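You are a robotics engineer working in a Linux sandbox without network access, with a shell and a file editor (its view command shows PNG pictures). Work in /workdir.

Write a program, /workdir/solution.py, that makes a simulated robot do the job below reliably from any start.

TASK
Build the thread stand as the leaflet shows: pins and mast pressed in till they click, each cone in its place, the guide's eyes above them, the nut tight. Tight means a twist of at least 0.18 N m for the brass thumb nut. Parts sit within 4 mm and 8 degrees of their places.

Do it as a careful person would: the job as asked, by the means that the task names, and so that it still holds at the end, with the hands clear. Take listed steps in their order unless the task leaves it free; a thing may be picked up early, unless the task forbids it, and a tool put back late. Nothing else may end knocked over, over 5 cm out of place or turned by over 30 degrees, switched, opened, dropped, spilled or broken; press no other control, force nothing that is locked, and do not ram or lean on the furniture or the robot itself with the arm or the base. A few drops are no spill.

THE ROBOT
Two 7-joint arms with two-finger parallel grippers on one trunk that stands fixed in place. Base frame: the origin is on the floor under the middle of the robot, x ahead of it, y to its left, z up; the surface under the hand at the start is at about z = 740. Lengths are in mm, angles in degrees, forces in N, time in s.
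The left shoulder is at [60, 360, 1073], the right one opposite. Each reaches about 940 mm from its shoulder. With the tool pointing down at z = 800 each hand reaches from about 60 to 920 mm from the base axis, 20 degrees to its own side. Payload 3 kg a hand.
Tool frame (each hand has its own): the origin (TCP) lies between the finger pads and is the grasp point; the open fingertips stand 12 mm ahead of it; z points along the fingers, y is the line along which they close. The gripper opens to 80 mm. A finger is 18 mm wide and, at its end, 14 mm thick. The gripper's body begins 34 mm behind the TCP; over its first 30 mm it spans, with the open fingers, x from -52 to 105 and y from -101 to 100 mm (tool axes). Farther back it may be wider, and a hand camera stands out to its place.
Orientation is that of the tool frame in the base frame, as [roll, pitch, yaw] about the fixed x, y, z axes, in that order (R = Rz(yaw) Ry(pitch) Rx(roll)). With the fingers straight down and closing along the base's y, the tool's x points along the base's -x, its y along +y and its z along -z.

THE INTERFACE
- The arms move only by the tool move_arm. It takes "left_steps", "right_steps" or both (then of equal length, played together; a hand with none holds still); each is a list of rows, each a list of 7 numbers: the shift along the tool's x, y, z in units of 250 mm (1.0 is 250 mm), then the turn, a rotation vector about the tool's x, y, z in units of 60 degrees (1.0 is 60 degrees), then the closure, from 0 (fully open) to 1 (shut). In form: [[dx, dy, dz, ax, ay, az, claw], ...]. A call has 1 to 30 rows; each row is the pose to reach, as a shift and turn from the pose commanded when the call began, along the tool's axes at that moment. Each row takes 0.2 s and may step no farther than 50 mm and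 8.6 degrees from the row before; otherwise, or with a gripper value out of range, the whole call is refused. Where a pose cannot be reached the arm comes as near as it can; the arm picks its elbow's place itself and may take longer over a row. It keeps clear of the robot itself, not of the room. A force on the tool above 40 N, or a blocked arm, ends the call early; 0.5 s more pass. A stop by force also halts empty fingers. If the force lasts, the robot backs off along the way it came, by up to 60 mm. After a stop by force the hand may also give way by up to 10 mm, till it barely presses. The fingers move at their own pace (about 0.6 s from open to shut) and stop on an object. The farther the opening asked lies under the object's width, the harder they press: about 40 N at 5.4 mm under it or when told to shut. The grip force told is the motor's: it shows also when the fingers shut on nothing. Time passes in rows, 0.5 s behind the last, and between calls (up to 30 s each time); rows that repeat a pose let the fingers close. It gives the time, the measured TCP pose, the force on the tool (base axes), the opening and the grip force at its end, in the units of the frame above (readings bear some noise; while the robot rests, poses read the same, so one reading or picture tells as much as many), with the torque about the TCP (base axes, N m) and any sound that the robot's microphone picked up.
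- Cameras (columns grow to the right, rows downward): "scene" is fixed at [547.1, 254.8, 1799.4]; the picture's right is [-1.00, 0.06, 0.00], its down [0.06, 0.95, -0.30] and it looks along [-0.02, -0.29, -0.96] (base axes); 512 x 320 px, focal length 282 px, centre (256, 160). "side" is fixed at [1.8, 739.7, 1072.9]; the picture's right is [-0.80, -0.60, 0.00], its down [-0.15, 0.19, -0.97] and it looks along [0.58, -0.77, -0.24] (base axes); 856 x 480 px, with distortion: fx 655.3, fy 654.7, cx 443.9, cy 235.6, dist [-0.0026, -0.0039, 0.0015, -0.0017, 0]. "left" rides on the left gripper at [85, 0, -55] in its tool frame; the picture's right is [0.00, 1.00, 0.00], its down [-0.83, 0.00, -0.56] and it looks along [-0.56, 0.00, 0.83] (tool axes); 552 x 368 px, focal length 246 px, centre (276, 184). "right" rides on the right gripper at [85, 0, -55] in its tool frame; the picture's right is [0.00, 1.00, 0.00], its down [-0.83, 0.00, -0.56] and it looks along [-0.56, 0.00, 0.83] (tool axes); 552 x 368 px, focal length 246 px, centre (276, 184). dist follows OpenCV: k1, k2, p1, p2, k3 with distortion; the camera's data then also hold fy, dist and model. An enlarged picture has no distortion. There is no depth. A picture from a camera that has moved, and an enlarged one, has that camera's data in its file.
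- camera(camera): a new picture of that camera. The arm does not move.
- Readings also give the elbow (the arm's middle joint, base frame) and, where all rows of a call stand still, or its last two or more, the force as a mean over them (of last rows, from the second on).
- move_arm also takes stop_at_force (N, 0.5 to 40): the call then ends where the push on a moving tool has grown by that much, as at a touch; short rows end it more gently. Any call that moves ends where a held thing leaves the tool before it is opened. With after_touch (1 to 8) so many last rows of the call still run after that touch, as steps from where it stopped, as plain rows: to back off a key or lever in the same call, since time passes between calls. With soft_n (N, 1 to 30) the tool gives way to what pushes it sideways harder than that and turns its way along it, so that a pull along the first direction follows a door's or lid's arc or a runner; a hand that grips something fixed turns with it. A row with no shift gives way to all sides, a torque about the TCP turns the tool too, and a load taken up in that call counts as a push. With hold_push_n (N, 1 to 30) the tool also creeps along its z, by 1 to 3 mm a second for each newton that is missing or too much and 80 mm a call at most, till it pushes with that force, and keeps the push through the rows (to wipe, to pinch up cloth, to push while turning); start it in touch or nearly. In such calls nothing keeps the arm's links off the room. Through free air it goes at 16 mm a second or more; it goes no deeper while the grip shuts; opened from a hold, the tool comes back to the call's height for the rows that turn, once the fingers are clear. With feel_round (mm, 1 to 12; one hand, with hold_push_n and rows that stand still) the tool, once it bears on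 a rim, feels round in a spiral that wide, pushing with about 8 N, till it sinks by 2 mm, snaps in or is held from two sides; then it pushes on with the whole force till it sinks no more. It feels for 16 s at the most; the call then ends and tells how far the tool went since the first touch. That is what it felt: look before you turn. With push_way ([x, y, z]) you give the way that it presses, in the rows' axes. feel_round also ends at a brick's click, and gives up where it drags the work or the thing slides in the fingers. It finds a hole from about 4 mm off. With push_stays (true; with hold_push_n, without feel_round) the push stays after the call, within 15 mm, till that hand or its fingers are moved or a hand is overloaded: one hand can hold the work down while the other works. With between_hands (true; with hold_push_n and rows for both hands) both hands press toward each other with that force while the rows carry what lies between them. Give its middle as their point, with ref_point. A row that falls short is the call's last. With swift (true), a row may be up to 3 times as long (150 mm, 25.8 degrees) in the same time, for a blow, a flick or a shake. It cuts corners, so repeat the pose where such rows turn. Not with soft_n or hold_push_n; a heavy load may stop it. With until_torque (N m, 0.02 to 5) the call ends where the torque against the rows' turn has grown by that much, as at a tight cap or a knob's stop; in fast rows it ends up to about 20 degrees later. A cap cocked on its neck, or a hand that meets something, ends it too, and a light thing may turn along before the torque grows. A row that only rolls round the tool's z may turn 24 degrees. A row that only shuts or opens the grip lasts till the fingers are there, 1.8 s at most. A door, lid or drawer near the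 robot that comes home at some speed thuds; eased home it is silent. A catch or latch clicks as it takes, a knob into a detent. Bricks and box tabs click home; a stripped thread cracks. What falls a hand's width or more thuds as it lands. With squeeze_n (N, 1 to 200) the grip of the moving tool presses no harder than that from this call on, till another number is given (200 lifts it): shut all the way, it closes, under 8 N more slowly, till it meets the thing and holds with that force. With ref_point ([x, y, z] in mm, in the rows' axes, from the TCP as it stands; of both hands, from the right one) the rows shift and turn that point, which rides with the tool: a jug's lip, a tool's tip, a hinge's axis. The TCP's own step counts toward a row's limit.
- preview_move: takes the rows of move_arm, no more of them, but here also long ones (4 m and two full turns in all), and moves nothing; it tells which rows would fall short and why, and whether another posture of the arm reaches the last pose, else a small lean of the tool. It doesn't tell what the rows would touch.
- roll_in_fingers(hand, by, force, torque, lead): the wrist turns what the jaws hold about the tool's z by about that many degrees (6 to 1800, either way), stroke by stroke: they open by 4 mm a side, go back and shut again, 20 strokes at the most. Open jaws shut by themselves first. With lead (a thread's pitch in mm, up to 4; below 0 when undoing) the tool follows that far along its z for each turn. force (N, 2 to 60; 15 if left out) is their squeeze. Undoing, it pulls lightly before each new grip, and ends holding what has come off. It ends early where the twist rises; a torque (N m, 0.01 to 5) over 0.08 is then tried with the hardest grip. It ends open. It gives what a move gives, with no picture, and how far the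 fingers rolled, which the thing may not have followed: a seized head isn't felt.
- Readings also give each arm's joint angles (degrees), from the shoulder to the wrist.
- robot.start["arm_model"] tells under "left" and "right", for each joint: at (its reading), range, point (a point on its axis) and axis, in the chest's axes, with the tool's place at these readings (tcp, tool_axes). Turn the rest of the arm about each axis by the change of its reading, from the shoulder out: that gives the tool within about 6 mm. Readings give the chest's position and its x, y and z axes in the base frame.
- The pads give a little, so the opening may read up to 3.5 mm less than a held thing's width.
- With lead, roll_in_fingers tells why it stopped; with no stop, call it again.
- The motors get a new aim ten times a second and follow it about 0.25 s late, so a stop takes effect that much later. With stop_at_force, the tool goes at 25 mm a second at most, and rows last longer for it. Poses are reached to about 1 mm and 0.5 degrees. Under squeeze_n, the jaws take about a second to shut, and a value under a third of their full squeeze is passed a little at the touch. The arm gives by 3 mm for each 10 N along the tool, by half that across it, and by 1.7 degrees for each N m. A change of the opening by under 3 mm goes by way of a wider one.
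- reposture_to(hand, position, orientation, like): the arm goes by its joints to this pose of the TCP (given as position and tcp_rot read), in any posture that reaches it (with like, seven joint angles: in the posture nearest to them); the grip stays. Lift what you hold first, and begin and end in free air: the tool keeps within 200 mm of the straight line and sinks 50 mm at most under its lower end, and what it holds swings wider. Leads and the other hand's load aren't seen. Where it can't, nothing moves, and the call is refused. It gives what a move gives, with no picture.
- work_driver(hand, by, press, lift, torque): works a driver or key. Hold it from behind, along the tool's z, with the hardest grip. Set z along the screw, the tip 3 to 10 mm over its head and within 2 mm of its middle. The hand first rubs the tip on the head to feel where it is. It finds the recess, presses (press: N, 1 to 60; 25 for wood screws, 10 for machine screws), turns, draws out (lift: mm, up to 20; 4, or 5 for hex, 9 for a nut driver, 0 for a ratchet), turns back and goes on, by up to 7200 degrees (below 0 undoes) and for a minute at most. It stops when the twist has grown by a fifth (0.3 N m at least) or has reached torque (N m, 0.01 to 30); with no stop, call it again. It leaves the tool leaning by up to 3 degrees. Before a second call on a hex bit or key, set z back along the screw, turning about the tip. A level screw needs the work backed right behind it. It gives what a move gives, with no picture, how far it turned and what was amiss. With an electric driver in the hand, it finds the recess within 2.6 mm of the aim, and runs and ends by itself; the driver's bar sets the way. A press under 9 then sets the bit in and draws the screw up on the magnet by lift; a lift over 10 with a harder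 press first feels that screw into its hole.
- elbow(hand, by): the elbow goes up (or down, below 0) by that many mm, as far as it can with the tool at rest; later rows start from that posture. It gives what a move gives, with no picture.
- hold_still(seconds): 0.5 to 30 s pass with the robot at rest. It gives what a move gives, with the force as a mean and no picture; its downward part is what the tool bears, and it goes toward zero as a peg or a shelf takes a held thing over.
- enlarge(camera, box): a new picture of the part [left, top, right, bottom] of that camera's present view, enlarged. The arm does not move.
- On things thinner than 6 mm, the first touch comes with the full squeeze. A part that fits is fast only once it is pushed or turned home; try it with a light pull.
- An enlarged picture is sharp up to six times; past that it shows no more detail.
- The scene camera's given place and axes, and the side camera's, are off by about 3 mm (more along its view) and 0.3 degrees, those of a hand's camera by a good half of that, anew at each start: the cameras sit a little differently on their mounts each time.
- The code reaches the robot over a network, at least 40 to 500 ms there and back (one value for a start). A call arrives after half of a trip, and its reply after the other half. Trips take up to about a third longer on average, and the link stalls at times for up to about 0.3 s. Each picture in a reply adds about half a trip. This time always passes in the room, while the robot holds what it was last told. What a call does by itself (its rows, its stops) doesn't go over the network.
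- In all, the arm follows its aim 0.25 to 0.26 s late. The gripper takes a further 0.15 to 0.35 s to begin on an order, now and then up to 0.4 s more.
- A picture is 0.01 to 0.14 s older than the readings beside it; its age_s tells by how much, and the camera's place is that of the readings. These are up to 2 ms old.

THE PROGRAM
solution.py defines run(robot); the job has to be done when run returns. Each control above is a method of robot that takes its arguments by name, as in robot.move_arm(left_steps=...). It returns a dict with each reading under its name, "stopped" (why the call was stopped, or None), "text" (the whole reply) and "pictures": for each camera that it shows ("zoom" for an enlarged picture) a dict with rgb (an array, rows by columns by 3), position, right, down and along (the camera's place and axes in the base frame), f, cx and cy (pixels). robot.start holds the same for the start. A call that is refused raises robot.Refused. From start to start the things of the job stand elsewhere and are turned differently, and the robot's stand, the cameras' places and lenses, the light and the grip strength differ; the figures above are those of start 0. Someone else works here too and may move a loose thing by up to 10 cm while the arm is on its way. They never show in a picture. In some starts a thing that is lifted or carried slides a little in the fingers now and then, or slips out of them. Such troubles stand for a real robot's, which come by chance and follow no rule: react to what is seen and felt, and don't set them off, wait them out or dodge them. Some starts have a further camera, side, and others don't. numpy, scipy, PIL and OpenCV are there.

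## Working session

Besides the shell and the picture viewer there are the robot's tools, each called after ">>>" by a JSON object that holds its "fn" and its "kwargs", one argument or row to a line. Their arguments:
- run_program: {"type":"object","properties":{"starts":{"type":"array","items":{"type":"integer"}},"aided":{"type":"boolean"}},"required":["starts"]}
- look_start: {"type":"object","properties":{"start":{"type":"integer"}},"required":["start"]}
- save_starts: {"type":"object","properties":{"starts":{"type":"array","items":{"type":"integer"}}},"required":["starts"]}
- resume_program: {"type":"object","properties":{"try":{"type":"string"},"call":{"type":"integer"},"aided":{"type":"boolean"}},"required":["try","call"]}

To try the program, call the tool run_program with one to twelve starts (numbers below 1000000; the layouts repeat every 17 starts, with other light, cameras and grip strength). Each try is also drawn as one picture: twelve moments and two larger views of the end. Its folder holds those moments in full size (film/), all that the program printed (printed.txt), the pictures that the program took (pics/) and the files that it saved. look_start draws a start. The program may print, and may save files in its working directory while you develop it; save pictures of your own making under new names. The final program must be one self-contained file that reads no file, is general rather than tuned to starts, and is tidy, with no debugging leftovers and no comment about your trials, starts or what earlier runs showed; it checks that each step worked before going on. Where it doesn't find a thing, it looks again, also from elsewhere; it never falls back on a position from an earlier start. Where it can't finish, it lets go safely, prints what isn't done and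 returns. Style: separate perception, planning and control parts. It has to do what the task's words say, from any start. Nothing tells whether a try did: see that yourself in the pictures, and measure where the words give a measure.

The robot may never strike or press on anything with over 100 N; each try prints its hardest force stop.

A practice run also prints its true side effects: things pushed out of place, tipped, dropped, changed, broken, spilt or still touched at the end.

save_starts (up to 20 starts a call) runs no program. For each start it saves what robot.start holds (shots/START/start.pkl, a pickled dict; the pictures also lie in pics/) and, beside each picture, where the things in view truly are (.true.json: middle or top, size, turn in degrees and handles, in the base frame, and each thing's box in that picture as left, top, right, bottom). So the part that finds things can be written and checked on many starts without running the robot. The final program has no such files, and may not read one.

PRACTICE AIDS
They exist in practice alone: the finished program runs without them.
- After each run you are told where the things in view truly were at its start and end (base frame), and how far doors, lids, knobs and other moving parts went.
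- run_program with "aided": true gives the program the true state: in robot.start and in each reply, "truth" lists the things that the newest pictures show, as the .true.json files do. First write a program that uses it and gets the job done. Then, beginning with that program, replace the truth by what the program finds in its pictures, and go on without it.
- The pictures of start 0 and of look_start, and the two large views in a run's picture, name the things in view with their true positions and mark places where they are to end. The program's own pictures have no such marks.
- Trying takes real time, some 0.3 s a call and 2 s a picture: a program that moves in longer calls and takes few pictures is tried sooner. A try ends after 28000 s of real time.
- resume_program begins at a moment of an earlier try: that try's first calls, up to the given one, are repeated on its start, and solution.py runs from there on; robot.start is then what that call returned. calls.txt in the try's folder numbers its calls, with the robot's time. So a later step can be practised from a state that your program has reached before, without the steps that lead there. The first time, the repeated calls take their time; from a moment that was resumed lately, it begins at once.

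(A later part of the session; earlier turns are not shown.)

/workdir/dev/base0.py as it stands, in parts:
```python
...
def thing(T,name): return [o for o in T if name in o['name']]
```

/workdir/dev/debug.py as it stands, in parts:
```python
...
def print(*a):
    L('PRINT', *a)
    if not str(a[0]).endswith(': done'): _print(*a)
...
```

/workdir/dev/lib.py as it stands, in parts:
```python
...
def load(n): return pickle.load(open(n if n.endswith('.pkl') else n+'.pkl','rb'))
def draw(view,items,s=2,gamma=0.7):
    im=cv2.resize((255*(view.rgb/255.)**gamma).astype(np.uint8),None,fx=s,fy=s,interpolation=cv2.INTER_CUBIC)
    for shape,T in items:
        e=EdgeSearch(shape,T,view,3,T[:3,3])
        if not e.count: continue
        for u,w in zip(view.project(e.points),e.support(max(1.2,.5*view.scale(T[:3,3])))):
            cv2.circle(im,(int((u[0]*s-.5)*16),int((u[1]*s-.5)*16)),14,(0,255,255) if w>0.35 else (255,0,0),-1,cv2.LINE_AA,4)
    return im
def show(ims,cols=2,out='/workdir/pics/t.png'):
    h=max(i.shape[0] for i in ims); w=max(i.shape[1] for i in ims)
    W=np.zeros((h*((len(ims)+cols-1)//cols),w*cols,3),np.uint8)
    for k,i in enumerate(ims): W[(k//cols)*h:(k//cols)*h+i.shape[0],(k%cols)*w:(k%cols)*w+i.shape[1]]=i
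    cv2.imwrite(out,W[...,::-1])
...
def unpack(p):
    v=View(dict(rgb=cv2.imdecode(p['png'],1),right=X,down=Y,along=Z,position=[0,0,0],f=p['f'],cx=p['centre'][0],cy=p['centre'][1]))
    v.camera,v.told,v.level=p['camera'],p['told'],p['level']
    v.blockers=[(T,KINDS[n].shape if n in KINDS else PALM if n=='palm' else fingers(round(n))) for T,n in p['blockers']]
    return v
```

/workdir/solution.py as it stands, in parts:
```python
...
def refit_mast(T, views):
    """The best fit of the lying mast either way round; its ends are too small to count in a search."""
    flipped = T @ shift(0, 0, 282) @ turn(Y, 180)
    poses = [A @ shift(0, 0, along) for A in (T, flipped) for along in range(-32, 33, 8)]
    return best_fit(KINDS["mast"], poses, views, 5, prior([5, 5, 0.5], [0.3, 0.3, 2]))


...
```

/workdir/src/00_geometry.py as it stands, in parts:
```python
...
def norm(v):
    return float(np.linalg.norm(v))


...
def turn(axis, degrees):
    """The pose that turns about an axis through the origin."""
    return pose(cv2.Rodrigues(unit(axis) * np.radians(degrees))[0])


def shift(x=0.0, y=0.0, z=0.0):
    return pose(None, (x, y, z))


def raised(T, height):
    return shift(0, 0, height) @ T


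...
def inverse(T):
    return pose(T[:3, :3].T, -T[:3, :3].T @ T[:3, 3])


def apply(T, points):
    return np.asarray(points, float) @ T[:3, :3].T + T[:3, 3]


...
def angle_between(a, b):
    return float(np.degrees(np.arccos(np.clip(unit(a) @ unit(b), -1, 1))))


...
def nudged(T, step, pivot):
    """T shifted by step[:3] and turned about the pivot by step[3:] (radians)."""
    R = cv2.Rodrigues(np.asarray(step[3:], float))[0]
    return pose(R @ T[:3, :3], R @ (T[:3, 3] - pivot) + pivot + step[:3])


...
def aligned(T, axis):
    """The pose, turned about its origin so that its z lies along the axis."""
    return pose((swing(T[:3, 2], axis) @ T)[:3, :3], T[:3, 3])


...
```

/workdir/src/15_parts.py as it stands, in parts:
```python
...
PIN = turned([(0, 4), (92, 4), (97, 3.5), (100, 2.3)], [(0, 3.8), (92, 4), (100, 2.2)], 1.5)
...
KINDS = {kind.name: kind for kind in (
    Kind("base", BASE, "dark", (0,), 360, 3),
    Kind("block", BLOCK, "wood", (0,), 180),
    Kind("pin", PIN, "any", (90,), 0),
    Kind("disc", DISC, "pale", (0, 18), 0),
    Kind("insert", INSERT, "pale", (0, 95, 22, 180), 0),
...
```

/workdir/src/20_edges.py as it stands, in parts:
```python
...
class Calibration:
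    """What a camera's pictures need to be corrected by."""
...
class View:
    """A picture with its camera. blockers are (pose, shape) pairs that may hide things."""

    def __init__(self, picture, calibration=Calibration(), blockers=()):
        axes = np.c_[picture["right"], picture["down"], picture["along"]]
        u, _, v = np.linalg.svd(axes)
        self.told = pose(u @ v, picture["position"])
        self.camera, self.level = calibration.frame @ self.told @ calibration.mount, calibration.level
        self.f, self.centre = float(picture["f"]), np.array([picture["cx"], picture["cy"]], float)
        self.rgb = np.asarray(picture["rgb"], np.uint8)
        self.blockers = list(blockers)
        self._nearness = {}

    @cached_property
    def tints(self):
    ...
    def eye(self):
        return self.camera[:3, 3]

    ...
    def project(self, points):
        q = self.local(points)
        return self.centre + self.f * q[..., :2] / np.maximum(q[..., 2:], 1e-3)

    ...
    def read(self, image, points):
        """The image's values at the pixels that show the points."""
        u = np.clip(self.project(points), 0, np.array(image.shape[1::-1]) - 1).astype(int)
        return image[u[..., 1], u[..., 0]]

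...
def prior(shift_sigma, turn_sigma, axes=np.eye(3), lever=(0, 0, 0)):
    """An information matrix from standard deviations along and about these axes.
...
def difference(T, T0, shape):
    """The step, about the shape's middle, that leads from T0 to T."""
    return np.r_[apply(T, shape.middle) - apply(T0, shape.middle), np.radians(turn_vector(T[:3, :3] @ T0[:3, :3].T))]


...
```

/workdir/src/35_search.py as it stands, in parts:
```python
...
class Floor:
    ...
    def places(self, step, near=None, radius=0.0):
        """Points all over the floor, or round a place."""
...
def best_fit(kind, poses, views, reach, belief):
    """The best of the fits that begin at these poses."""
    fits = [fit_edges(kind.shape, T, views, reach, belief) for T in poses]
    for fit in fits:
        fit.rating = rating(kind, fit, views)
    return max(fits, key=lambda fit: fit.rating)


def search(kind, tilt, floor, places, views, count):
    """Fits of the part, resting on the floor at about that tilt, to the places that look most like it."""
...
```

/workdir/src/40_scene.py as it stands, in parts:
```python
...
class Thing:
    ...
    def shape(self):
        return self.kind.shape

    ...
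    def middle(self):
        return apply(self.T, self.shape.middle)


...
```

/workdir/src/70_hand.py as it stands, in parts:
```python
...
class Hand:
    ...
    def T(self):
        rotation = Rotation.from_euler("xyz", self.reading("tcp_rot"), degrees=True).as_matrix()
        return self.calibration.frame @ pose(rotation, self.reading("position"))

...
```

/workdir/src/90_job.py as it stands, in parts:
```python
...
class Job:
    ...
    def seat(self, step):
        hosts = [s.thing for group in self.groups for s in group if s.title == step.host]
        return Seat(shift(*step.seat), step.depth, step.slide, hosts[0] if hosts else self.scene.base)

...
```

View /workdir/pics/t.png

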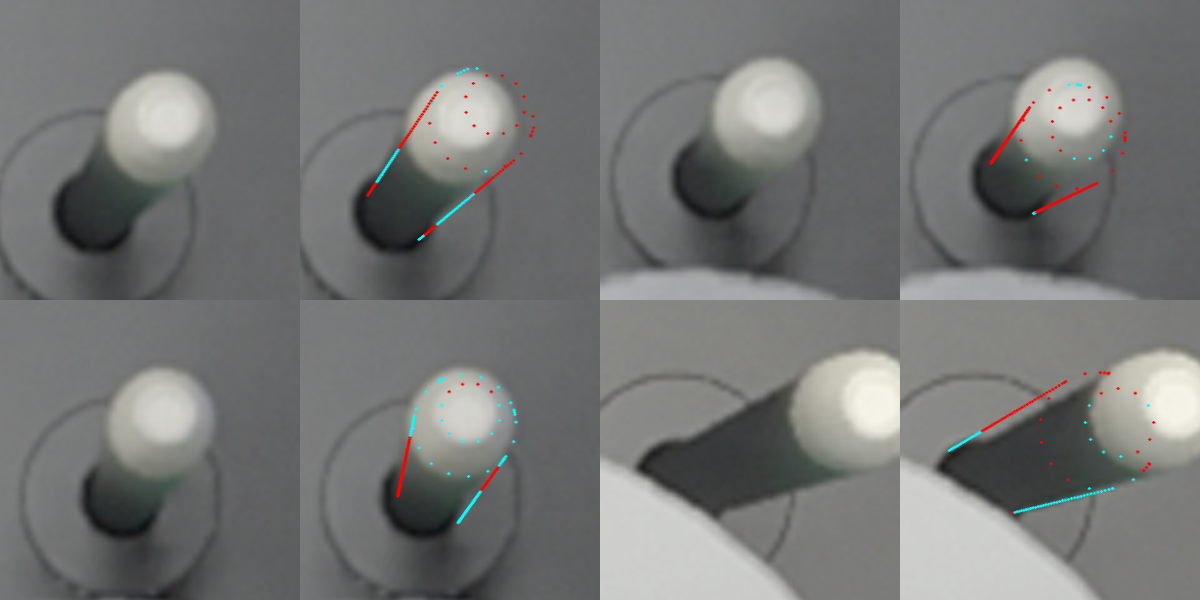

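```bash
cd /workdir; for s in 0 3 6 10; do echo "== $s"; awk '/^STEP/{st=$2" "$3} /feel_round/{print st": "$0}' runs/017_start$s/log.txt | sed "s/{'hold.*4}//" | cut -c1-230; done; awk '/^STEP middle pin/{f=1} /^STEP right pin/{f=0} f' runs/017_start6/log.txt | grep "^  c" | tail -12 | cut -c1-150;  awk '/^STEP mast/{f=1} /^STEP guide/{f=0} f' runs/017_start6/log.txt | cut -c1-165 | tail -32
```

```text
== 0
middle pin:   c97 t200 l move 3  [552.9, -47.4, 852.9] F [0.6, -1.0, 0.9] op 7.3 stopped in row 3 (left hand): it sank and bears again, or is held from two sides; the commanded pose is now the measured one the left tool went since
right pin:   c126 t259 l move 3  [549.6, -126.4, 848.8] F [0.4, -1.3, -0.4] op 7.2 stopped in row 3 (left hand): it sank and bears again, or is held from two sides; the commanded pose is now the measured one the left tool went sin
left disc:   c157 t337 r move 3  [550.0, 28.6, 884.3] F [-0.3, -0.5, 7.9] op 53.0  the right tool went since the first touch: [1.3, -0.5, -0.1]
left disc:   c171 t371 r move 3  [548.5, 31.9, 884.6] F [0.3, 0.1, 9.1] op 53.0  the right tool went since the first touch: [-0.1, 1.1, -0.1]
left disc:   c186 t406 r move 3  [550.7, 29.4, 884.4] F [-0.2, 0.5, 7.4] op 53.0  the right tool went since the first touch: [1.1, 0.4, -0.1]
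left disc:   c274 t622 l move 3  [559.3, 37.0, 882.9] F [0.1, 0.5, 8.1] op 53.1  the left tool went since the first touch: [0.9, 0.6, -0.1]
left disc:   c293 t662 l move 3  [560.2, 37.4, 882.8] F [0.5, -0.3, 8.0] op 53.1  the left tool went since the first touch: [0.7, 0.7, -0.1]
middle disc:   c334 t764 l move 3  [548.1, -45.5, 882.6] F [-0.3, -0.8, 8.0] op 53.5  the left tool went since the first touch: [0.7, 0.7, 0.0]
== 3
middle pin:   c97 t185 l move 3  [570.4, 118.6, 851.7] F [-0.4, 0.6, -0.7] op 7.2 stopped in row 3 (left hand): it sank and bears again, or is held from two sides; the commanded pose is now the measured one the left tool went sinc
== 6
== 10
middle pin:   c93 t180 l move 3  [650.7, 97.5, 848.9] F [-0.5, 1.7, -0.6] op 7.1 stopped in row 3 (left hand): it sank and bears again, or is held from two sides; the commanded pose is now the measured one the left tool went since
  c89 t172 r move 6  [587.1, -171.8, 909.3] F [0.0, 0.1, 0.5] op 80.0  
  c91 t173 l move 1  [635.2, 83.6, 877.9] F [0.3, 0.5, 0.2] op 7.3  
  c92 t174 l move 3  [635.2, 84.0, 869.2] F [0.8, 0.7, 0.0] op 7.3  
  c95 t177 l move 3  [632.8, 84.7, 863.9] F [-0.3, 0.7, -0.7] op 7.3  
  c96 t178 l move 2  [635.0, 84.7, 863.5] F [0.0, -0.3, -0.4] op 7.3  
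  c97 t179 l move 2  [633.1, 83.5, 863.6] F [0.4, -0.4, 0.2] op 7.3  
  c98 t180 l move 2  [633.2, 83.5, 863.4] F [0.6, 0.2, -0.1] op 7.3  
  c99 t181 l move 2  [634.5, 83.7, 863.4] F [-0.2, 0.1, -0.4] op 7.3  
  c100 t183 l move 6 {'stop_at_force': 5} [633.8, 84.0, 854.8] F [-0.1, -0.6, 4.1] op 7.3  
  c101 t185 l move 3 {'stop_at_force': 12} [633.7, 83.6, 849.2] F [-1.2, 0.4, 7.5] op 7.3  heard: snap
  c102 t186 l move 1  [633.8, 83.7, 849.1] F [0.8, -0.3, -0.3] op 19.2  
  c103 t189 l move 6 {'stop_at_force': 12} [632.6, 84.0, 902.8] F [0.5, 0.3, -0.3] op 19.2  
  c419 t843 r move 12  [380.0, 265.9, 825.9] F [0.0, -0.4, -0.8] op 26.0  
f097_loose_mast r 0.53 seen 0.38 at [377.35 436.73 768.46] d [-0.32  1.09 -0.17] [ 0.17 -0.01 -0.05] tilt 89.9 ERR [-0.4  1.5 -0.2] tilt 90
  c421 t844 r move 3  [377.2, 264.6, 818.6] F [0.9, 0.4, -0.9] op 26.0  
  c422 t847 r move 6 {'stop_at_force': 6.0} [377.5, 267.3, 775.6] F [0.1, -0.2, -0.4] op 26.0  
  c423 t848 r move 2  [377.5, 265.1, 772.8] F [-0.7, 0.3, 0.6] op 26.0  
  c424 t849 r move 1  [377.4, 265.2, 772.9] F [-0.2, 0.1, 0.2] op 11.4  
  c425 t850 r move 3 {'stop_at_force': 12} [376.5, 265.3, 787.8] F [0.5, -0.3, 0.0] op 11.4  
  c426 t852 r move 3  [377.3, 263.9, 827.4] F [0.4, 0.0, -0.7] op 11.4  
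  c427 t861 l move 16  [377.8, 541.1, 1120.4] F [0.1, -0.4, 0.0] op 66.9  
  c428 t867 r move 20  [402.6, 162.7, 1021.3] F [-0.2, -0.3, -1.4] op 11.4  
  c429 t871 r move 17  [574.2, 59.9, 983.5] F [0.6, -0.7, 0.2] op 11.4  
  c430 t876 l move 13  [549.2, 208.8, 927.6] F [-0.2, 0.1, 0.4] op 66.9  
  c432 t881 l move 18  [405.3, 4.9, 885.5] F [0.6, -0.1, 0.6] op 66.9  
f098_held_mast r 0.06 seen 0.14 at [570.88  63.74 813.01] d [-0.93  3.2   1.86] [-1.13 -0.26 -0.07] tilt 1.0 ERR [-0.4  2.1  0.2] tilt 1
f099_loose_base r 0.46 seen 0.28 at [611.73  77.57 749.42] d [ 0.37  0.2  -0.17] [ 0.16 -0.31  0.1 ] tilt 0.4 ERR [-0.2  0.5 -0.3] tilt 0
  c434 t884 r move 1  [573.4, 61.6, 981.5] F [0.5, -1.1, -1.0] op 11.4  
  c435 t885 r move 2  [573.7, 61.9, 974.1] F [-0.1, 0.3, -0.5] op 11.4  
  c437 t891 l move 18  [540.0, 240.3, 882.7] F [-0.4, -0.3, -0.1] op 66.9  
f100_held_mast r 0.10 seen 0.17 at [569.59  78.61 797.4 ] d [-2.28  8.82 -5.1 ] [1.88 0.12 0.5 ] tilt 1.9 ERR [-2.5  7.9 -5.4] tilt 0
f101_loose_base r 0.55 seen 0.28 at [611.86  77.71 749.33] d [-0.01  0.1  -0.09] [ 0.1  -0.37  0.  ] tilt 0.4 ERR [-0.2  0.6 -0.4] tilt 0
  c439 t895 r move 3  [572.8, 62.6, 966.3] F [0.1, -0.1, 0.0] op 11.4  
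  c440 t896 r move 2  [572.9, 62.5, 966.4] F [-0.5, 0.6, 0.0] op 11.4  
  c441 t897 r move 2  [571.2, 59.9, 967.5] F [-0.1, 1.0, -0.4] op 11.4  
  c442 t898 r move 2  [571.8, 61.9, 968.6] F [0.0, -0.1, -0.3] op 11.4  
  c443 t900 r move 2  [572.9, 61.7, 967.4] F [-0.2, 0.5, 0.0] op 11.4  
  c444 t901 r move 6 {'stop_at_force': 5} [571.5, 61.0, 955.4] F [0.1, 0.9, -1.5] op 11.4  
  c445 t904 r move 8 {'stop_at_force': 12} [572.3, 60.6, 938.3] F [0.6, -0.3, 1.5] op 11.4  
  c446 t905 r move 5 {'stop_at_force': 16} [572.5, 61.2, 937.0] F [0.6, 2.8, 10.0] op 11.4  heard: snap
  c447 t907 r move 1  [572.4, 61.3, 936.9] F [-0.3, 0.0, 0.3] op 23.3  
  c448 t910 r move 5 {'stop_at_force': 12} [585.0, 20.1, 947.7] F [1.1, 0.1, -0.2] op 23.3  
f102_on_post_mast r 0.21 seen 0.22 at [571.37  64.55 767.18] d [-0.31  0.7  -0.01] [-0.7  -0.04 -1.02] tilt 0.3 ERR [0.1 0.3 0.4] tilt 0
PRINT mast: done
```

```bash
cd /workdir; export OMP_NUM_THREADS=1 OPENBLAS_NUM_THREADS=1; cat > src/45_closeups.py <<'E'


# ======================================================================================
# Perception: close looks at things whose place is nearly known
# ======================================================================================


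@dataclass
class Estimate:
    kind: Kind
    T: np.ndarray
    belief: np.ndarray      # information matrix of a shift and a turn about the shape's middle
    others: tuple = ()      # further poses that it may have
    rating: float = 0.0     # of the view that bears it out best
    seen: float = 0.0


def loosened(belief, shift_sigma, turn_sigma=0.05):
    return np.linalg.inv(np.linalg.inv(belief) + np.linalg.inv(prior(shift_sigma, turn_sigma)))


def resting_estimate(thing, reach=5.0):
    flat = thing.kind.symmetry or abs(thing.T[2, 2]) > 0.9995
    return Estimate(thing.kind, thing.T, prior([reach, reach, 0.6 if flat else 1], [0.3, 0.3, reach / 2] if flat else 3))


def post_estimate(thing):
    """A pin or the mast stands in its hole, where it may lean a little."""
    lean = np.degrees(2.5 / (2 * thing.shape.middle[2]))
    upright = aligned(thing.T, Z)
    others = [upright] + [upright @ turn(apply(turn(Z, angle), X), 1.3 * lean) for angle in range(0, 360, 60)]
    return Estimate(thing.kind, thing.T, prior(0.9, [lean, lean, 1], lever=thing.T[:3, 3] - thing.middle), others)


def held_estimate(kind, tool, held):
    """A part in the fingers may have slid along them or turned between them."""
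    swings = np.degrees([-7, 0, 7] / np.float64(max(kind.shape.radius, 20)))
    others = [tool @ shift(x, 0, z) @ turn(Y, a) @ held for x in (-8, 0, 8) for z in (-8, 0, 8) for a in swings]
    belief = prior([4, 0.5, 4], [1.5, 5, 1.5], tool, tool[:3, 3] - apply(tool @ held, kind.shape.middle))
    return Estimate(kind, tool @ held, belief, others)


def seated_estimate(kind, seat, depth):
    """A part that was let go on a post may have been caught above its seat."""
    return Estimate(kind, seat, prior([2, 2, 3], 3), [raised(seat, height) for height in np.arange(6, depth + 6, 6)])


def fit_view(estimate, view):
    belief = loosened(estimate.belief, view.doubt)
    fit = best_fit(estimate.kind, [estimate.T], [view], 4, belief)
    if estimate.others and fit.seen > 0.05 and fit.score < 0.62:
        other = best_fit(estimate.kind, estimate.others, [view], 4 if len(estimate.others) > 7 else 2, belief)
        if other.rating > 1.1 * fit.rating + 0.02:
            return other
    return fit


def measure(estimates, views):
    """The estimates, improved by the views; views has a list for each estimate, all from the same pictures.

    Each view may be shifted as a whole, as far as it is in doubt, so that it counts mainly for
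    how the things lie to each other.
    """
    fits = [[fit_view(estimate, view) for view in own] for estimate, own in zip(estimates, views)]
    first, size = 6 * len(estimates), 6 * len(estimates) + 3 * len(views[0])
    known = np.diag(np.r_[np.zeros(first), np.repeat([view.doubt ** -2 for view in views[0]], 3)])
    terms = []
    for i, estimate in enumerate(estimates):
        known[6 * i:6 * i + 6, 6 * i:6 * i + 6] = estimate.belief
        for k, fit in enumerate(fits[i]):
            A = np.eye(6, size, 6 * i) + np.vstack([np.eye(3, size, first + 3 * k), np.zeros((3, size))])
            terms.append((A, 0.3 * fit.firmness * np.clip(5 * fit.rating - 0.8, 0, 1), difference(fit.T, estimate.T, estimate.kind.shape)))
    weights = np.ones(len(terms))
    for _ in range(4):
        spread = np.linalg.inv(known + sum(w * A.T @ H @ A for w, (A, H, _) in zip(weights, terms)))
        steps = spread @ sum(w * A.T @ H @ d for w, (A, H, d) in zip(weights, terms))
        weights = [1 / (1 + (d - A @ steps) @ H @ (d - A @ steps) / 20) for A, H, d in terms]
    return [Estimate(e.kind, nudged(e.T, steps[i:i + 6], apply(e.T, e.kind.shape.middle)), loosened(np.linalg.inv(spread[i:i + 6, i:i + 6]), 0.4),
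                     rating=max(fit.rating for fit in own), seen=max(fit.seen for fit in own))
            for i, e, own in zip(range(0, first, 6), estimates, fits)]


def refit_mast(T, views):
    """The best fit of the lying mast either way round; its ends are too small to count in a search."""
    flipped = T @ shift(0, 0, 282) @ turn(Y, 180)
    poses = [A @ shift(0, 0, along) for A in (T, flipped) for along in range(-32, 33, 8)]
    return best_fit(KINDS["mast"], poses, views, 5, prior([5, 5, 0.5], [0.3, 0.3, 2]))
E
python3 - <<'E'
p='src/20_edges.py'; s=open(p).read()
s=s.replace('''    """A picture with its camera. blockers are (pose, shape) pairs that may hide things."""

    def __init__(self, picture, calibration=Calibration(), blockers=()):''','''    """A picture with its camera. blockers are (pose, shape) pairs that may hide things.

    doubt is how far the camera may be off, as the working hand reckons places.
    """

    def __init__(self, picture, calibration=Calibration(), blockers=(), doubt=0.25):''').replace("        self.blockers = list(blockers)\n","        self.blockers, self.doubt = list(blockers), doubt\n")
open(p,'w').write(s)
E
cat > dev/t_refit.py <<'E'
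exec(open('/workdir/dev/lib.py').read())
import re
ims=[]
for run in sys.argv[1:]:
    log=open(f'runs/{run}/log.txt').read(); out=[]
    for f in sorted(glob.glob(f'runs/{run}/fits/*_post_*.pkl')):
        if '_on_' in f: continue
        d=load(f); tag=os.path.basename(f)[:-4]; m=re.search(tag+r'.*ERR \[(.*)\] tilt (\d+)',log); err=np.array(m.group(1).split(),float)
        kind=KINDS[d['kind']]; true=apply(d['T'],kind.shape.middle)-err; V=[unpack(p) for p in d['views']]
        if len(V)>2: continue
        h=load(glob.glob(f'runs/{run}/fits/f{int(tag[1:4])-2:03d}*.pkl')[0]); W=[unpack(p) for p in h['views']]
        V[1].doubt=W[1].doubt=1.2; t0=time.time()
        host=post_estimate(Thing(kind,aligned(d['T0'],Z))); part=held_estimate(KINDS[h['kind']],h['tool'],inverse(h['tool'])@h['T0'])
        a,b=measure([part,host],[W,V]); fs=[fit_view(host,v) for v in V]
        out.append(f"{tag[1:4]} r{a.rating:.2f} {fs[0].rating:.2f}/{fs[1].rating:.2f} t{angle_between(b.T[:3,2],Z):.1f}({m.group(2)}) e{norm((apply(b.T,kind.shape.middle)-true)[:2]):.1f} {time.time()-t0:.1f}s")
        if run.endswith('t0') and int(tag[1:4]) in (23,29,35,79,85,93,101,127):
            u=np.maximum(V[0].project(apply(b.T,[0,0,85])).astype(int)*5,150); ims.append(draw(V[0],[(PIN,b.T)],5)[u[1]-150:u[1]+150,u[0]-150:u[0]+150])
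    print(run,' | '.join(out))
show(ims,4)
E
python3 dev/t_refit.py 017_start0 017_start3
```

```text
017_start0 023 r0.63 0.51/0.51 t0.3(0) e1.2 1.2s | 029 r0.62 0.48/0.52 t0.1(0) e1.1 1.1s | 035 r0.63 0.49/0.52 t0.2(0) e1.3 0.9s | 045 r0.65 0.55/0.47 t0.4(0) e0.3 1.1s | 053 r0.61 0.55/0.52 t0.5(1) e0.2 0.3s | 062 r0.63 0.52/0.51 t0.3(1) e0.9 1.0s | 071 r0.64 0.54/0.52 t0.6(1) e0.8 0.9s | 079 r0.62 0.56/0.43 t0.3(0) e0.6 1.4s | 085 r0.64 0.56/0.42 t0.7(1) e1.0 1.4s | 093 r0.59 0.45/0.51 t2.0(2) e1.4 1.0s | 101 r0.69 0.40/0.48 t1.2(2) e0.7 0.7s | 109 r0.64 0.53/0.58 t0.1(0) e0.8 0.9s | 117 r0.54 0.45/0.48 t1.2(1) e0.4 2.0s | 127 r0.54 0.33/0.41 t0.6(0) e0.9 1.4s | 135 r0.47 0.40/0.46 t1.7(2) e0.3 2.1s | 149 r0.61 0.45/0.38 t0.1(0) e0.8 0.8s | 154 r0.61 0.45/0.37 t0.2(0) e0.7 0.8s | 159 r0.70 0.47/0.39 t0.2(0) e0.7 0.8s | 164 r0.61 0.46/0.39 t0.1(0) e0.6 0.7s | 169 r0.60 0.46/0.38 t0.1(0) e0.8 0.7s | 174 r0.64 0.46/0.41 t0.1(0) e0.9 0.8s | 179 r0.71 0.49/0.40 t0.1(0) e0.6 0.8s
017_start3 023 r0.69 0.58/0.51 t1.6(2) e0.2 0.8s | 031 r0.66 0.61/0.49 t1.4(2) e0.9 0.3s | 042 r0.63 0.55/0.48 t0.4(1) e0.9 0.6s | 050 r0.60 0.46/0.56 t2.8(3) e0.3 0.6s | 058 r0.68 0.50/0.53 t1.4(2) e0.5 0.7s | 068 r0.62 0.30/0.53 t1.7(2) e0.6 0.6s | 076 r0.54 0.50/0.49 t1.5(2) e0.8 0.3s | 084 r0.62 0.45/0.45 t2.0(2) e1.0 1.5s | 092 r0.56 0.48/0.52 t1.0(1) e0.9 0.3s | 109 r0.68 0.58/0.49 t0.2(0) e0.2 0.3s | 114 r0.70 0.55/0.49 t0.2(0) e0.1 0.2s | 119 r0.70 0.58/0.50 t0.1(0) e0.1 0.2s | 124 r0.70 0.54/0.50 t0.1(0) e0.2 0.3s | 129 r0.70 0.57/0.47 t0.2(0) e0.2 0.5s | 134 r0.68 0.55/0.50 t0.2(0) e0.1 0.2s | 139 r0.69 0.56/0.46 t0.1(0) e0.1 0.4s
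```

View /workdir/pics/t.png

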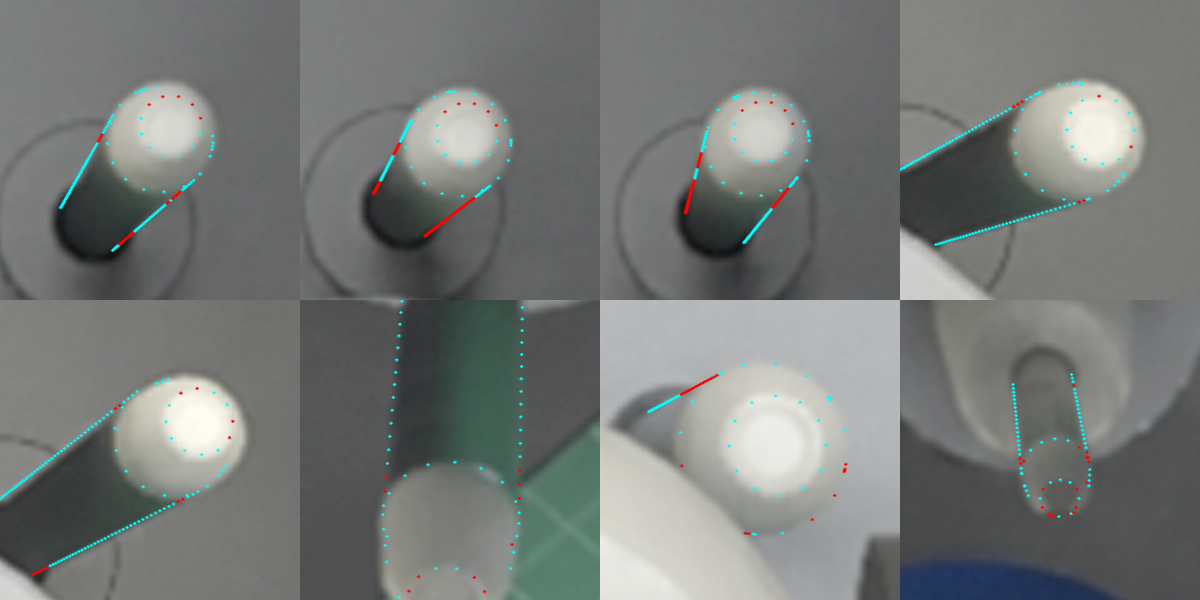

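```bash
cd /workdir; wc -l src/*; cat build.sh; cat src/00_geometry.py src/10_shape.py src/15_parts.py
```

```text
   227 src/00_geometry.py
    43 src/10_shape.py
   117 src/15_parts.py
   231 src/20_edges.py
    74 src/30_mat.py
   157 src/35_search.py
   100 src/40_scene.py
    87 src/45_closeups.py
   127 src/50_arm.py
   184 src/55_room.py
   185 src/60_grasps.py
   143 src/70_hand.py
   123 src/75_crew.py
    99 src/80_finder.py
   276 src/85_handling.py
   136 src/90_job.py
  2309 total
#!/bin/bash
# usage: build.sh [extra files appended]  -> solution.py
cd /workdir
cat src/*.py "$@" > solution.py
python3 -c "import ast;ast.parse(open('solution.py').read())" && wc -l solution.py
"""Builds the thread stand of the leaflet with two arms and their hand cameras.

Parts of the program: geometry and part models, perception, planning, control, the job.
Lengths are in mm, angles in degrees, forces in N. A pose is a 4 x 4 matrix.
"""
import copy
from dataclasses import dataclass, field
from functools import cached_property, lru_cache

import cv2
import numpy as np
from scipy import ndimage
from scipy.spatial import cKDTree
from scipy.spatial.transform import Rotation

# ======================================================================================
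# Geometry
# ======================================================================================

X, Y, Z = np.eye(3)


def unit(v):
    v = np.asarray(v, float)
    return v / np.maximum(np.linalg.norm(v, axis=-1, keepdims=True), 1e-12)


def norm(v):
    return float(np.linalg.norm(v))


def pose(rotation=None, position=(0, 0, 0)):
    T = np.eye(4)
    if rotation is not None:
        T[:3, :3] = rotation
    T[:3, 3] = position
    return T


def turn(axis, degrees):
    """The pose that turns about an axis through the origin."""
    return pose(cv2.Rodrigues(unit(axis) * np.radians(degrees))[0])


def shift(x=0.0, y=0.0, z=0.0):
    return pose(None, (x, y, z))


def raised(T, height):
    return shift(0, 0, height) @ T


def at_height(T, z):
    return raised(T, z - T[2, 3])


def inverse(T):
    return pose(T[:3, :3].T, -T[:3, :3].T @ T[:3, 3])


def apply(T, points):
    return np.asarray(points, float) @ T[:3, :3].T + T[:3, 3]


def around(point, reach):
    """Points on all sides of a point."""
    return point + reach * np.vstack([np.eye(3), -np.eye(3)])


def turn_vector(R):
    return Rotation.from_matrix(R[:3, :3]).as_rotvec(degrees=True)


def angle_between(a, b):
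    return float(np.degrees(np.arccos(np.clip(unit(a) @ unit(b), -1, 1))))


def heading(v):
    return float(np.degrees(np.arctan2(v[1], v[0])))


def wrap(degrees, period=360.0):
    return (degrees + period / 2) % period - period / 2


def nudged(T, step, pivot):
    """T shifted by step[:3] and turned about the pivot by step[3:] (radians)."""
    R = cv2.Rodrigues(np.asarray(step[3:], float))[0]
    return pose(R @ T[:3, :3], R @ (T[:3, 3] - pivot) + pivot + step[:3])


def swing(a, b):
    """The smallest turn that takes direction a to direction b."""
    axis = np.cross(a, b)
    if norm(axis) < 1e-9:
        axis = np.cross(a, X if abs(a[0]) < 0.9 else Y)
    return turn(axis, angle_between(a, b))


def aligned(T, axis):
    """The pose, turned about its origin so that its z lies along the axis."""
    return pose((swing(T[:3, 2], axis) @ T)[:3, :3], T[:3, 3])


def between(A, B, share):
    """The pose that share of the way from A to B."""
    step = np.radians(turn_vector(A[:3, :3].T @ B[:3, :3])) * share
    return pose(A[:3, :3] @ cv2.Rodrigues(step)[0], A[:3, 3] + share * (B[:3, 3] - A[:3, 3]))


def gap(A, B):
    """Distance and angle between two poses."""
    return norm(A[:3, 3] - B[:3, 3]), norm(turn_vector(A[:3, :3].T @ B[:3, :3]))


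def _span(p, d, low, high):
    """The range of t in which p + t d lies between low and high."""
    d = np.where(np.abs(d) < 1e-9, 1e-9, d)
    a, b = (low - p) / d, (high - p) / d
    return np.minimum(a, b), np.maximum(a, b)


class Box:
    def __init__(self, xs, ys, zs):
        self.low, self.high = np.array([xs, ys, zs], float).T

    def distance(self, p):
        d = np.maximum(self.low - p, p - self.high)
        return np.linalg.norm(np.maximum(d, 0), axis=-1) + np.minimum(d.max(-1), 0)

    def blocks(self, p, d, skin):
        """Whether the lines from p to p + d pass through the box, deeper than skin."""
        a, b = _span(p, d, self.low + skin, self.high - skin)
        return np.maximum(a.max(-1), 0) < np.minimum(b.min(-1), 1)

    def surface(self, step):
        axes = [np.linspace(a, b, int(np.ceil((b - a) / step)) + 1) for a, b in zip(self.low, self.high)]
        p = np.stack(np.meshgrid(*axes), -1).reshape(-1, 3)
        return p[self.distance(p) > -1e-6]


class Frustum:
    """A solid round the z axis (or a parallel to it), of radius r0 at z0 and r1 at z1."""

    def __init__(self, z0, z1, r0, r1=None, centre=(0, 0)):
        self.z0, self.z1, self.r0 = z0, z1, r0
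        self.r1 = r0 if r1 is None else r1
        self.slope = (self.r1 - r0) / (z1 - z0)
        self.centre = np.array(centre, float)

    def radius(self, z):
        return self.r0 + self.slope * (np.clip(z, self.z0, self.z1) - self.z0)

    def distance(self, p):
        z = p[..., 2]
        out = np.hypot(p[..., 0] - self.centre[0], p[..., 1] - self.centre[1]) - self.radius(z)
        up = np.maximum(self.z0 - z, z - self.z1)
        return np.hypot(np.maximum(out, 0), np.maximum(up, 0)) + np.minimum(np.maximum(out, up), 0)

    def blocks(self, p, d, skin):
        t0, t1 = _span(p[..., 2], d[..., 2], self.z0 + skin, self.z1 - skin)
        t0, t1 = np.maximum(t0, 0), np.minimum(t1, 1)
        q, e = p[..., :2] - self.centre, d[..., :2]
        r, dr = self.r0 - skin + self.slope * (p[..., 2] - self.z0), self.slope * d[..., 2]
        a, b, c = (e * e).sum(-1) - dr * dr, (q * e).sum(-1) - r * dr, (q * q).sum(-1) - r * r
        nearest = np.clip(-b / np.where(np.abs(a) < 1e-9, 1e-9, a), t0, np.maximum(t0, t1))
        return (t0 < t1) & (np.min([(a * t + 2 * b) * t + c for t in (t0, t1, nearest)], 0) < 0)

    def surface(self, step):
        levels = [(z, self.radius(z)) for z in np.linspace(self.z0, self.z1, int(np.ceil((self.z1 - self.z0) / step)) + 1)]
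        levels += [(z, r) for z, rim in (levels[0], levels[-1]) for r in np.arange(0, rim - step / 2, step)]
        return np.vstack([ring(z, r, self.centre, max(6, int(2 * np.pi * r / step)))[0] for z, r in levels])

    def outline(self, eye, step):
        """Points and directions of the two lines at which the mantle turns away from the eye."""
        e = eye[:2] - self.centre
        reach = (self.r0 + self.slope * (eye[2] - self.z0)) / max(norm(e), 1e-6)
        if abs(reach) >= 0.995:
            return np.zeros((0, 3)), np.zeros((0, 3))
        lines = []
        for side in (-1, 1):
            a = np.arctan2(e[1], e[0]) + side * np.arccos(reach)
            way = np.array([np.cos(a), np.sin(a)])
            lines.append(segment([*(self.centre + self.r0 * way), self.z0], [*(self.centre + self.r1 * way), self.z1], step))
        return joined(lines)


class Leaning:
    """Another solid, at a pose."""

    def __init__(self, solid, T):
        self.solid, self.T, self.back = solid, T, inverse(T)

    def distance(self, p):
        return self.solid.distance(apply(self.back, p))

    def blocks(self, p, d, skin):
        return self.solid.blocks(apply(self.back, p), d @ self.T[:3, :3], skin)

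    def surface(self, step):
        return apply(self.T, self.solid.surface(step))


def ring(z, r, centre=(0, 0), count=36):
    """Points and directions of a level circle."""
    a = (np.arange(count) + 0.5) * 2 * np.pi / count
    c, s = np.cos(a), np.sin(a)
    return np.c_[centre[0] + r * c, centre[1] + r * s, np.full(count, float(z))], np.c_[-s, c, 0 * a]


def segment(a, b, step):
    a, b = np.array(a, float), np.array(b, float)
    count = max(2, int(round(norm(b - a) / step)))
    share = (np.arange(count)[:, None] + 0.5) / count
    return a + share * (b - a), np.tile(unit(b - a), (count, 1))


def rectangle(xs, ys, z, step, corner=0.0):
    """Points and directions of a level rectangle, without its corners."""
    (x0, x1), (y0, y1), c = xs, ys, corner
    return joined([segment((x0 + c, y, z), (x1 - c, y, z), step) for y in ys]
                  + [segment((x, y0 + c, z), (x, y1 - c, z), step) for x in xs])


def joined(lines):
    return np.vstack([p for p, _ in lines]), np.vstack([t for _, t in lines])



class Shape:
    """A rigid thing: solids for hiding and for clearance, and the edges that pictures show."""

    def __init__(self, solids, lines=(), mantles=(), step=3.0):
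        self.solids, self.mantles, self.step = list(solids), list(mantles), step
        self.lines = joined(lines) if len(lines) else (np.zeros((0, 3)), np.zeros((0, 3)))
        rough = self.surface(8.0)
        self.middle = (rough.min(0) + rough.max(0)) / 2
        self.radius = float(np.linalg.norm(rough - self.middle, axis=1).max())

    @cached_property
    def points(self):
        return self.surface(max(4.0, self.radius / 25))

    @cached_property
    def corners(self):
        """Few points, which include the outermost."""
        return np.vstack([s.surface(1e3 if isinstance(s, Box) else 12.0) for s in self.solids])

    @cached_property
    def core(self):
        """A few points that lie well inside, the innermost first."""
        points = np.random.default_rng(0).uniform(self.points.min(0), self.points.max(0), (2000, 3))
        points = points[self.distance(points) < -2][:30]
        return points[np.argsort(np.linalg.norm(points - self.middle, axis=1))]

    def surface(self, step):
        points = np.vstack([s.surface(step) for s in self.solids])
        return points[self.distance(points) > -0.5]

    def distance(self, points):
        return np.min([s.distance(points) for s in self.solids], 0)

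    def hides(self, points, eye, skin=0.3):
        return np.any([s.blocks(points, eye - points, skin) for s in self.solids], 0)

    def edges(self, eye):
        """Points and directions of the edges that are seen from the eye."""
        points, ways = joined([self.lines] + [m.outline(eye, self.step) for m in self.mantles])
        seen = ~self.hides(points, eye)
        return points[seen], ways[seen]


# ======================================================================================
# The parts. Each has its origin in the middle of its underside and z up, as when built in.
# ======================================================================================


def turned(profile, rings, step=3.0):
    """A round shape from (z, radius) corners; rings are the (z, radius) of its circular edges."""
    solids = [Frustum(z0, z1, r0, r1) for (z0, r0), (z1, r1) in zip(profile, profile[1:]) if z1 > z0]
    lines = [ring(z, r, count=max(12, int(2 * np.pi * r / step))) for z, r in rings]
    return Shape(solids, lines, [s for s in solids if s.z1 - s.z0 > 1.5 * step], step)


def box_edges(box, step, upright_step):
    (x0, y0, z0), (x1, y1, z1) = box.low, box.high
    return [rectangle((x0, x1), (y0, y1), z, step) for z in (z0, z1)] + [
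        segment((x, y, z0), (x, y, z1), upright_step) for x in (x0, x1) for y in (y0, y1)]


def square(half, z, step, y=0.0):
    return rectangle((-half, half), (y - half, y + half), z, step)


MAT_SIZE, MAT_THICKNESS, MAT_GRID = np.array([370.0, 720.0]), 9.0, 10.0
MAT = Shape([Box((-185, 185), (-360, 360), (-MAT_THICKNESS, 0))], [rectangle((-185, 185), (-360, 360), 0, 12)])

BOSSES, BOSS_TOP = [(-80, -22), (0, -22), (80, -22)], 30.0     # left to right, with the mast behind
SOCKET, SOCKET_TOP = (0, 42), 44.0
BASE = Shape(
    [Box((-125, 125), (-48.5, 48.5), (0, 18)), Box((-111, 111), (-62.5, 62.5), (0, 18)), Box((-13, 13), (29, 55), (18, 42.5))]
    + [Frustum(0, 18, 14, centre=(x, y)) for x in (-111, 111) for y in (-48.5, 48.5)]
    + [Frustum(18, 29, 12, centre=c) for c in BOSSES],
    [rectangle((-125, 125), (-62.5, 62.5), z, 8, corner=14) for z in (0, 17.5)]
    + [ring(z, r, c, n) for c in BOSSES for z, r, n in ((30, 11.8, 24), (30, 5.1, 16), (29, 4.1, 12))]
    + [square(half, z, 3, 42) for half, z in ((12.8, 44), (7.7, 44), (6.2, 42.5))])

PIN = turned([(0, 4), (92, 4), (97, 3.5), (100, 2.3)], [(0, 3.8), (92, 4), (100, 2.2)], 1.5)
DISC = turned([(0, 28), (8, 28)], [(0, 28), (8, 27.8), (8, 4.8), (0, 4.8)], 4.0)
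INSERT = turned([(0, 15.3), (36, 12.4), (38, 10.5)], [(0.3, 15.2), (38, 10.7), (38, 4.6), (0, 4.6)])
CONE = turned([(0, 21.5), (10, 21.2), (10, 24), (13, 28), (89, 19.8), (92, 16), (92, 10.5), (102, 9.6)],
              [(0, 21.5), (0, 18.5), (12.5, 27.8), (89.5, 19.5), (102, 9.6), (102, 6.7)], 4.0)
NUT = turned([(0, 6.5), (5, 6.5), (5, 14), (14, 14)], [(0, 6.5), (0, 3.1), (5, 13.8), (14, 13.6), (14, 3.1)], 2.5)

_STUD = Frustum(270, 281, 2.9)
MAST = Shape([Box((-6, 6), (-6, 6), (1.5, 260)), Box((-4, 4), (-4, 4), (260, 269)), _STUD],
             box_edges(Box((-6, 6), (-6, 6), (1.5, 260)), 2, 12) + box_edges(Box((-4, 4), (-4, 4), (260, 269)), 2, 2)
             + [ring(282, 2.2, count=12)], [_STUD], 1.5)

EYES = [(x, -64) for x in (-80, 0, 80)]
GUIDE = Shape(
    [Box((-11, 11), (-11, 11), (0, 10)), Box((-7, 7), (-56, -11), (0, 10)), Box((-95, 95), (-72, -56), (0, 10))],
    [line for z in (0, 10) for line in (
        rectangle((-95, 95), (-72, -56), z, 6), square(11, z, 3), square(4.6, z, 2),
        segment((-7, -56, z), (-7, -11, z), 5), segment((7, -56, z), (7, -11, z), 5),
        *(ring(z, r, c, 12) for c in EYES for r in (5.8, 3.5)))])

_BLOCK = Box((-20, 20), (-60, 60), (0, 30))
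BLOCK = Shape([_BLOCK], box_edges(_BLOCK, 5, 5))
BLOCK_HOLES = [(0, y, 5) for y in (-40, 0, 40)]
CRADLE_HEIGHT = 14.0


# The leaflet is a board that stands on its lower edge, along x, and leans back toward y.
_LEAN = raised(turn(X, -29), 4)


def on_leaflet(*spots):
    return apply(_LEAN, [(x, 0, up) for x, up in spots])


LEAFLET = Shape([Leaning(Box((-210, 210), (0, 8), (-2, 305)), _LEAN)], [segment(*on_leaflet(a, b), 5) for a, b in (
    [((-210, -2), (210, -2)), ((125, 46), (196, 46)), ((125, 82), (196, 82))]
    + [((x, 7), (x, 140)) for x in (-121, -40, 41, 121)] + [((x, 46), (x, 82)) for x in (125, 196)])])
LEAFLET_INK = on_leaflet((-194, 124), (-112, 128), (-33, 124), (-185, 22), (-163, 19), (-140, 17), (-105, 22), (-82, 19), (-58, 17),
                         (-30, 30), (-5, 26), (20, 20), (50, 40), (75, 34), (105, 31), (58, 58), (97, 50),
                         (131, 75), (147, 75), (175, 75), (190, 75), (150, 53), (172, 53))
LEAFLET_PAPER = on_leaflet((-185, 80), (-140, 80), (-100, 72), (-55, 70), (-20, 55), (20, 60), (20, 90), (-20, 95), (55, 90), (112, 78),
                           (60, 18), (100, 14), (135, 32), (160, 32), (185, 32), (135, 96), (160, 96), (185, 96))

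CAMERA = pose(np.array([[0, 1, 0], [-0.8267, 0, -0.5626], [-0.5626, 0, 0.8267]]).T, (85, 0, -55))
FINGERTIP = 12.5
PALM = Shape([Box((-18, 18), (-101, 101), (-46, -34)), Box((-28, 28), (-101, 101), (-105, -46)), Box((-52, -28), (-24, 24), (-81, -45)),
              Box((81, 105), (-14, 14), (-80, -52)), Box((28, 84), (-14, 14), (-96, -70)), Frustum(-260, -105, 50)])


@lru_cache(maxsize=None)
def fingers(opening):
    half = opening / 2
    return Shape([Box((-x, x), sorted((side * (half + y0), side * (half + y1))), zs)
                  for side in (-1, 1) for x, y0, y1, zs in ((9, 0, 15, (-5, FINGERTIP)), (10.5, 7, 26, (-34, -5)))])


@dataclass(frozen=True, eq=False)
class Kind:
    name: str
    shape: Shape
    tint: str
    tilts: tuple        # how far it may lean when loose, the likeliest first
    symmetry: float     # the turn round its z after which it looks the same; 0 if it is round
    grain: int = 1      # how coarsely it may be searched for
    shiny: bool = False


KINDS = {kind.name: kind for kind in (
    Kind("base", BASE, "dark", (0,), 360, 3),
    Kind("block", BLOCK, "wood", (0,), 180),
    Kind("pin", PIN, "any", (90,), 0),
    Kind("disc", DISC, "pale", (0, 18), 0),
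    Kind("insert", INSERT, "pale", (0, 95, 22, 180), 0),
    Kind("red cone", CONE, "red", (0, 96, 52, 20, 74), 0),
    Kind("yellow cone", CONE, "yellow", (0, 96, 52, 20, 74), 0),
    Kind("blue cone", CONE, "blue", (0, 96, 52, 20, 74), 0),
    Kind("mast", MAST, "pale", (90,), 90, 2, shiny=True),
    Kind("guide", GUIDE, "dark", (0,), 360, 2),
    Kind("nut", NUT, "yellow", (0, 45, 180, 20, 90), 0),
    Kind("leaflet", LEAFLET, "any", (0,), 360))}
```

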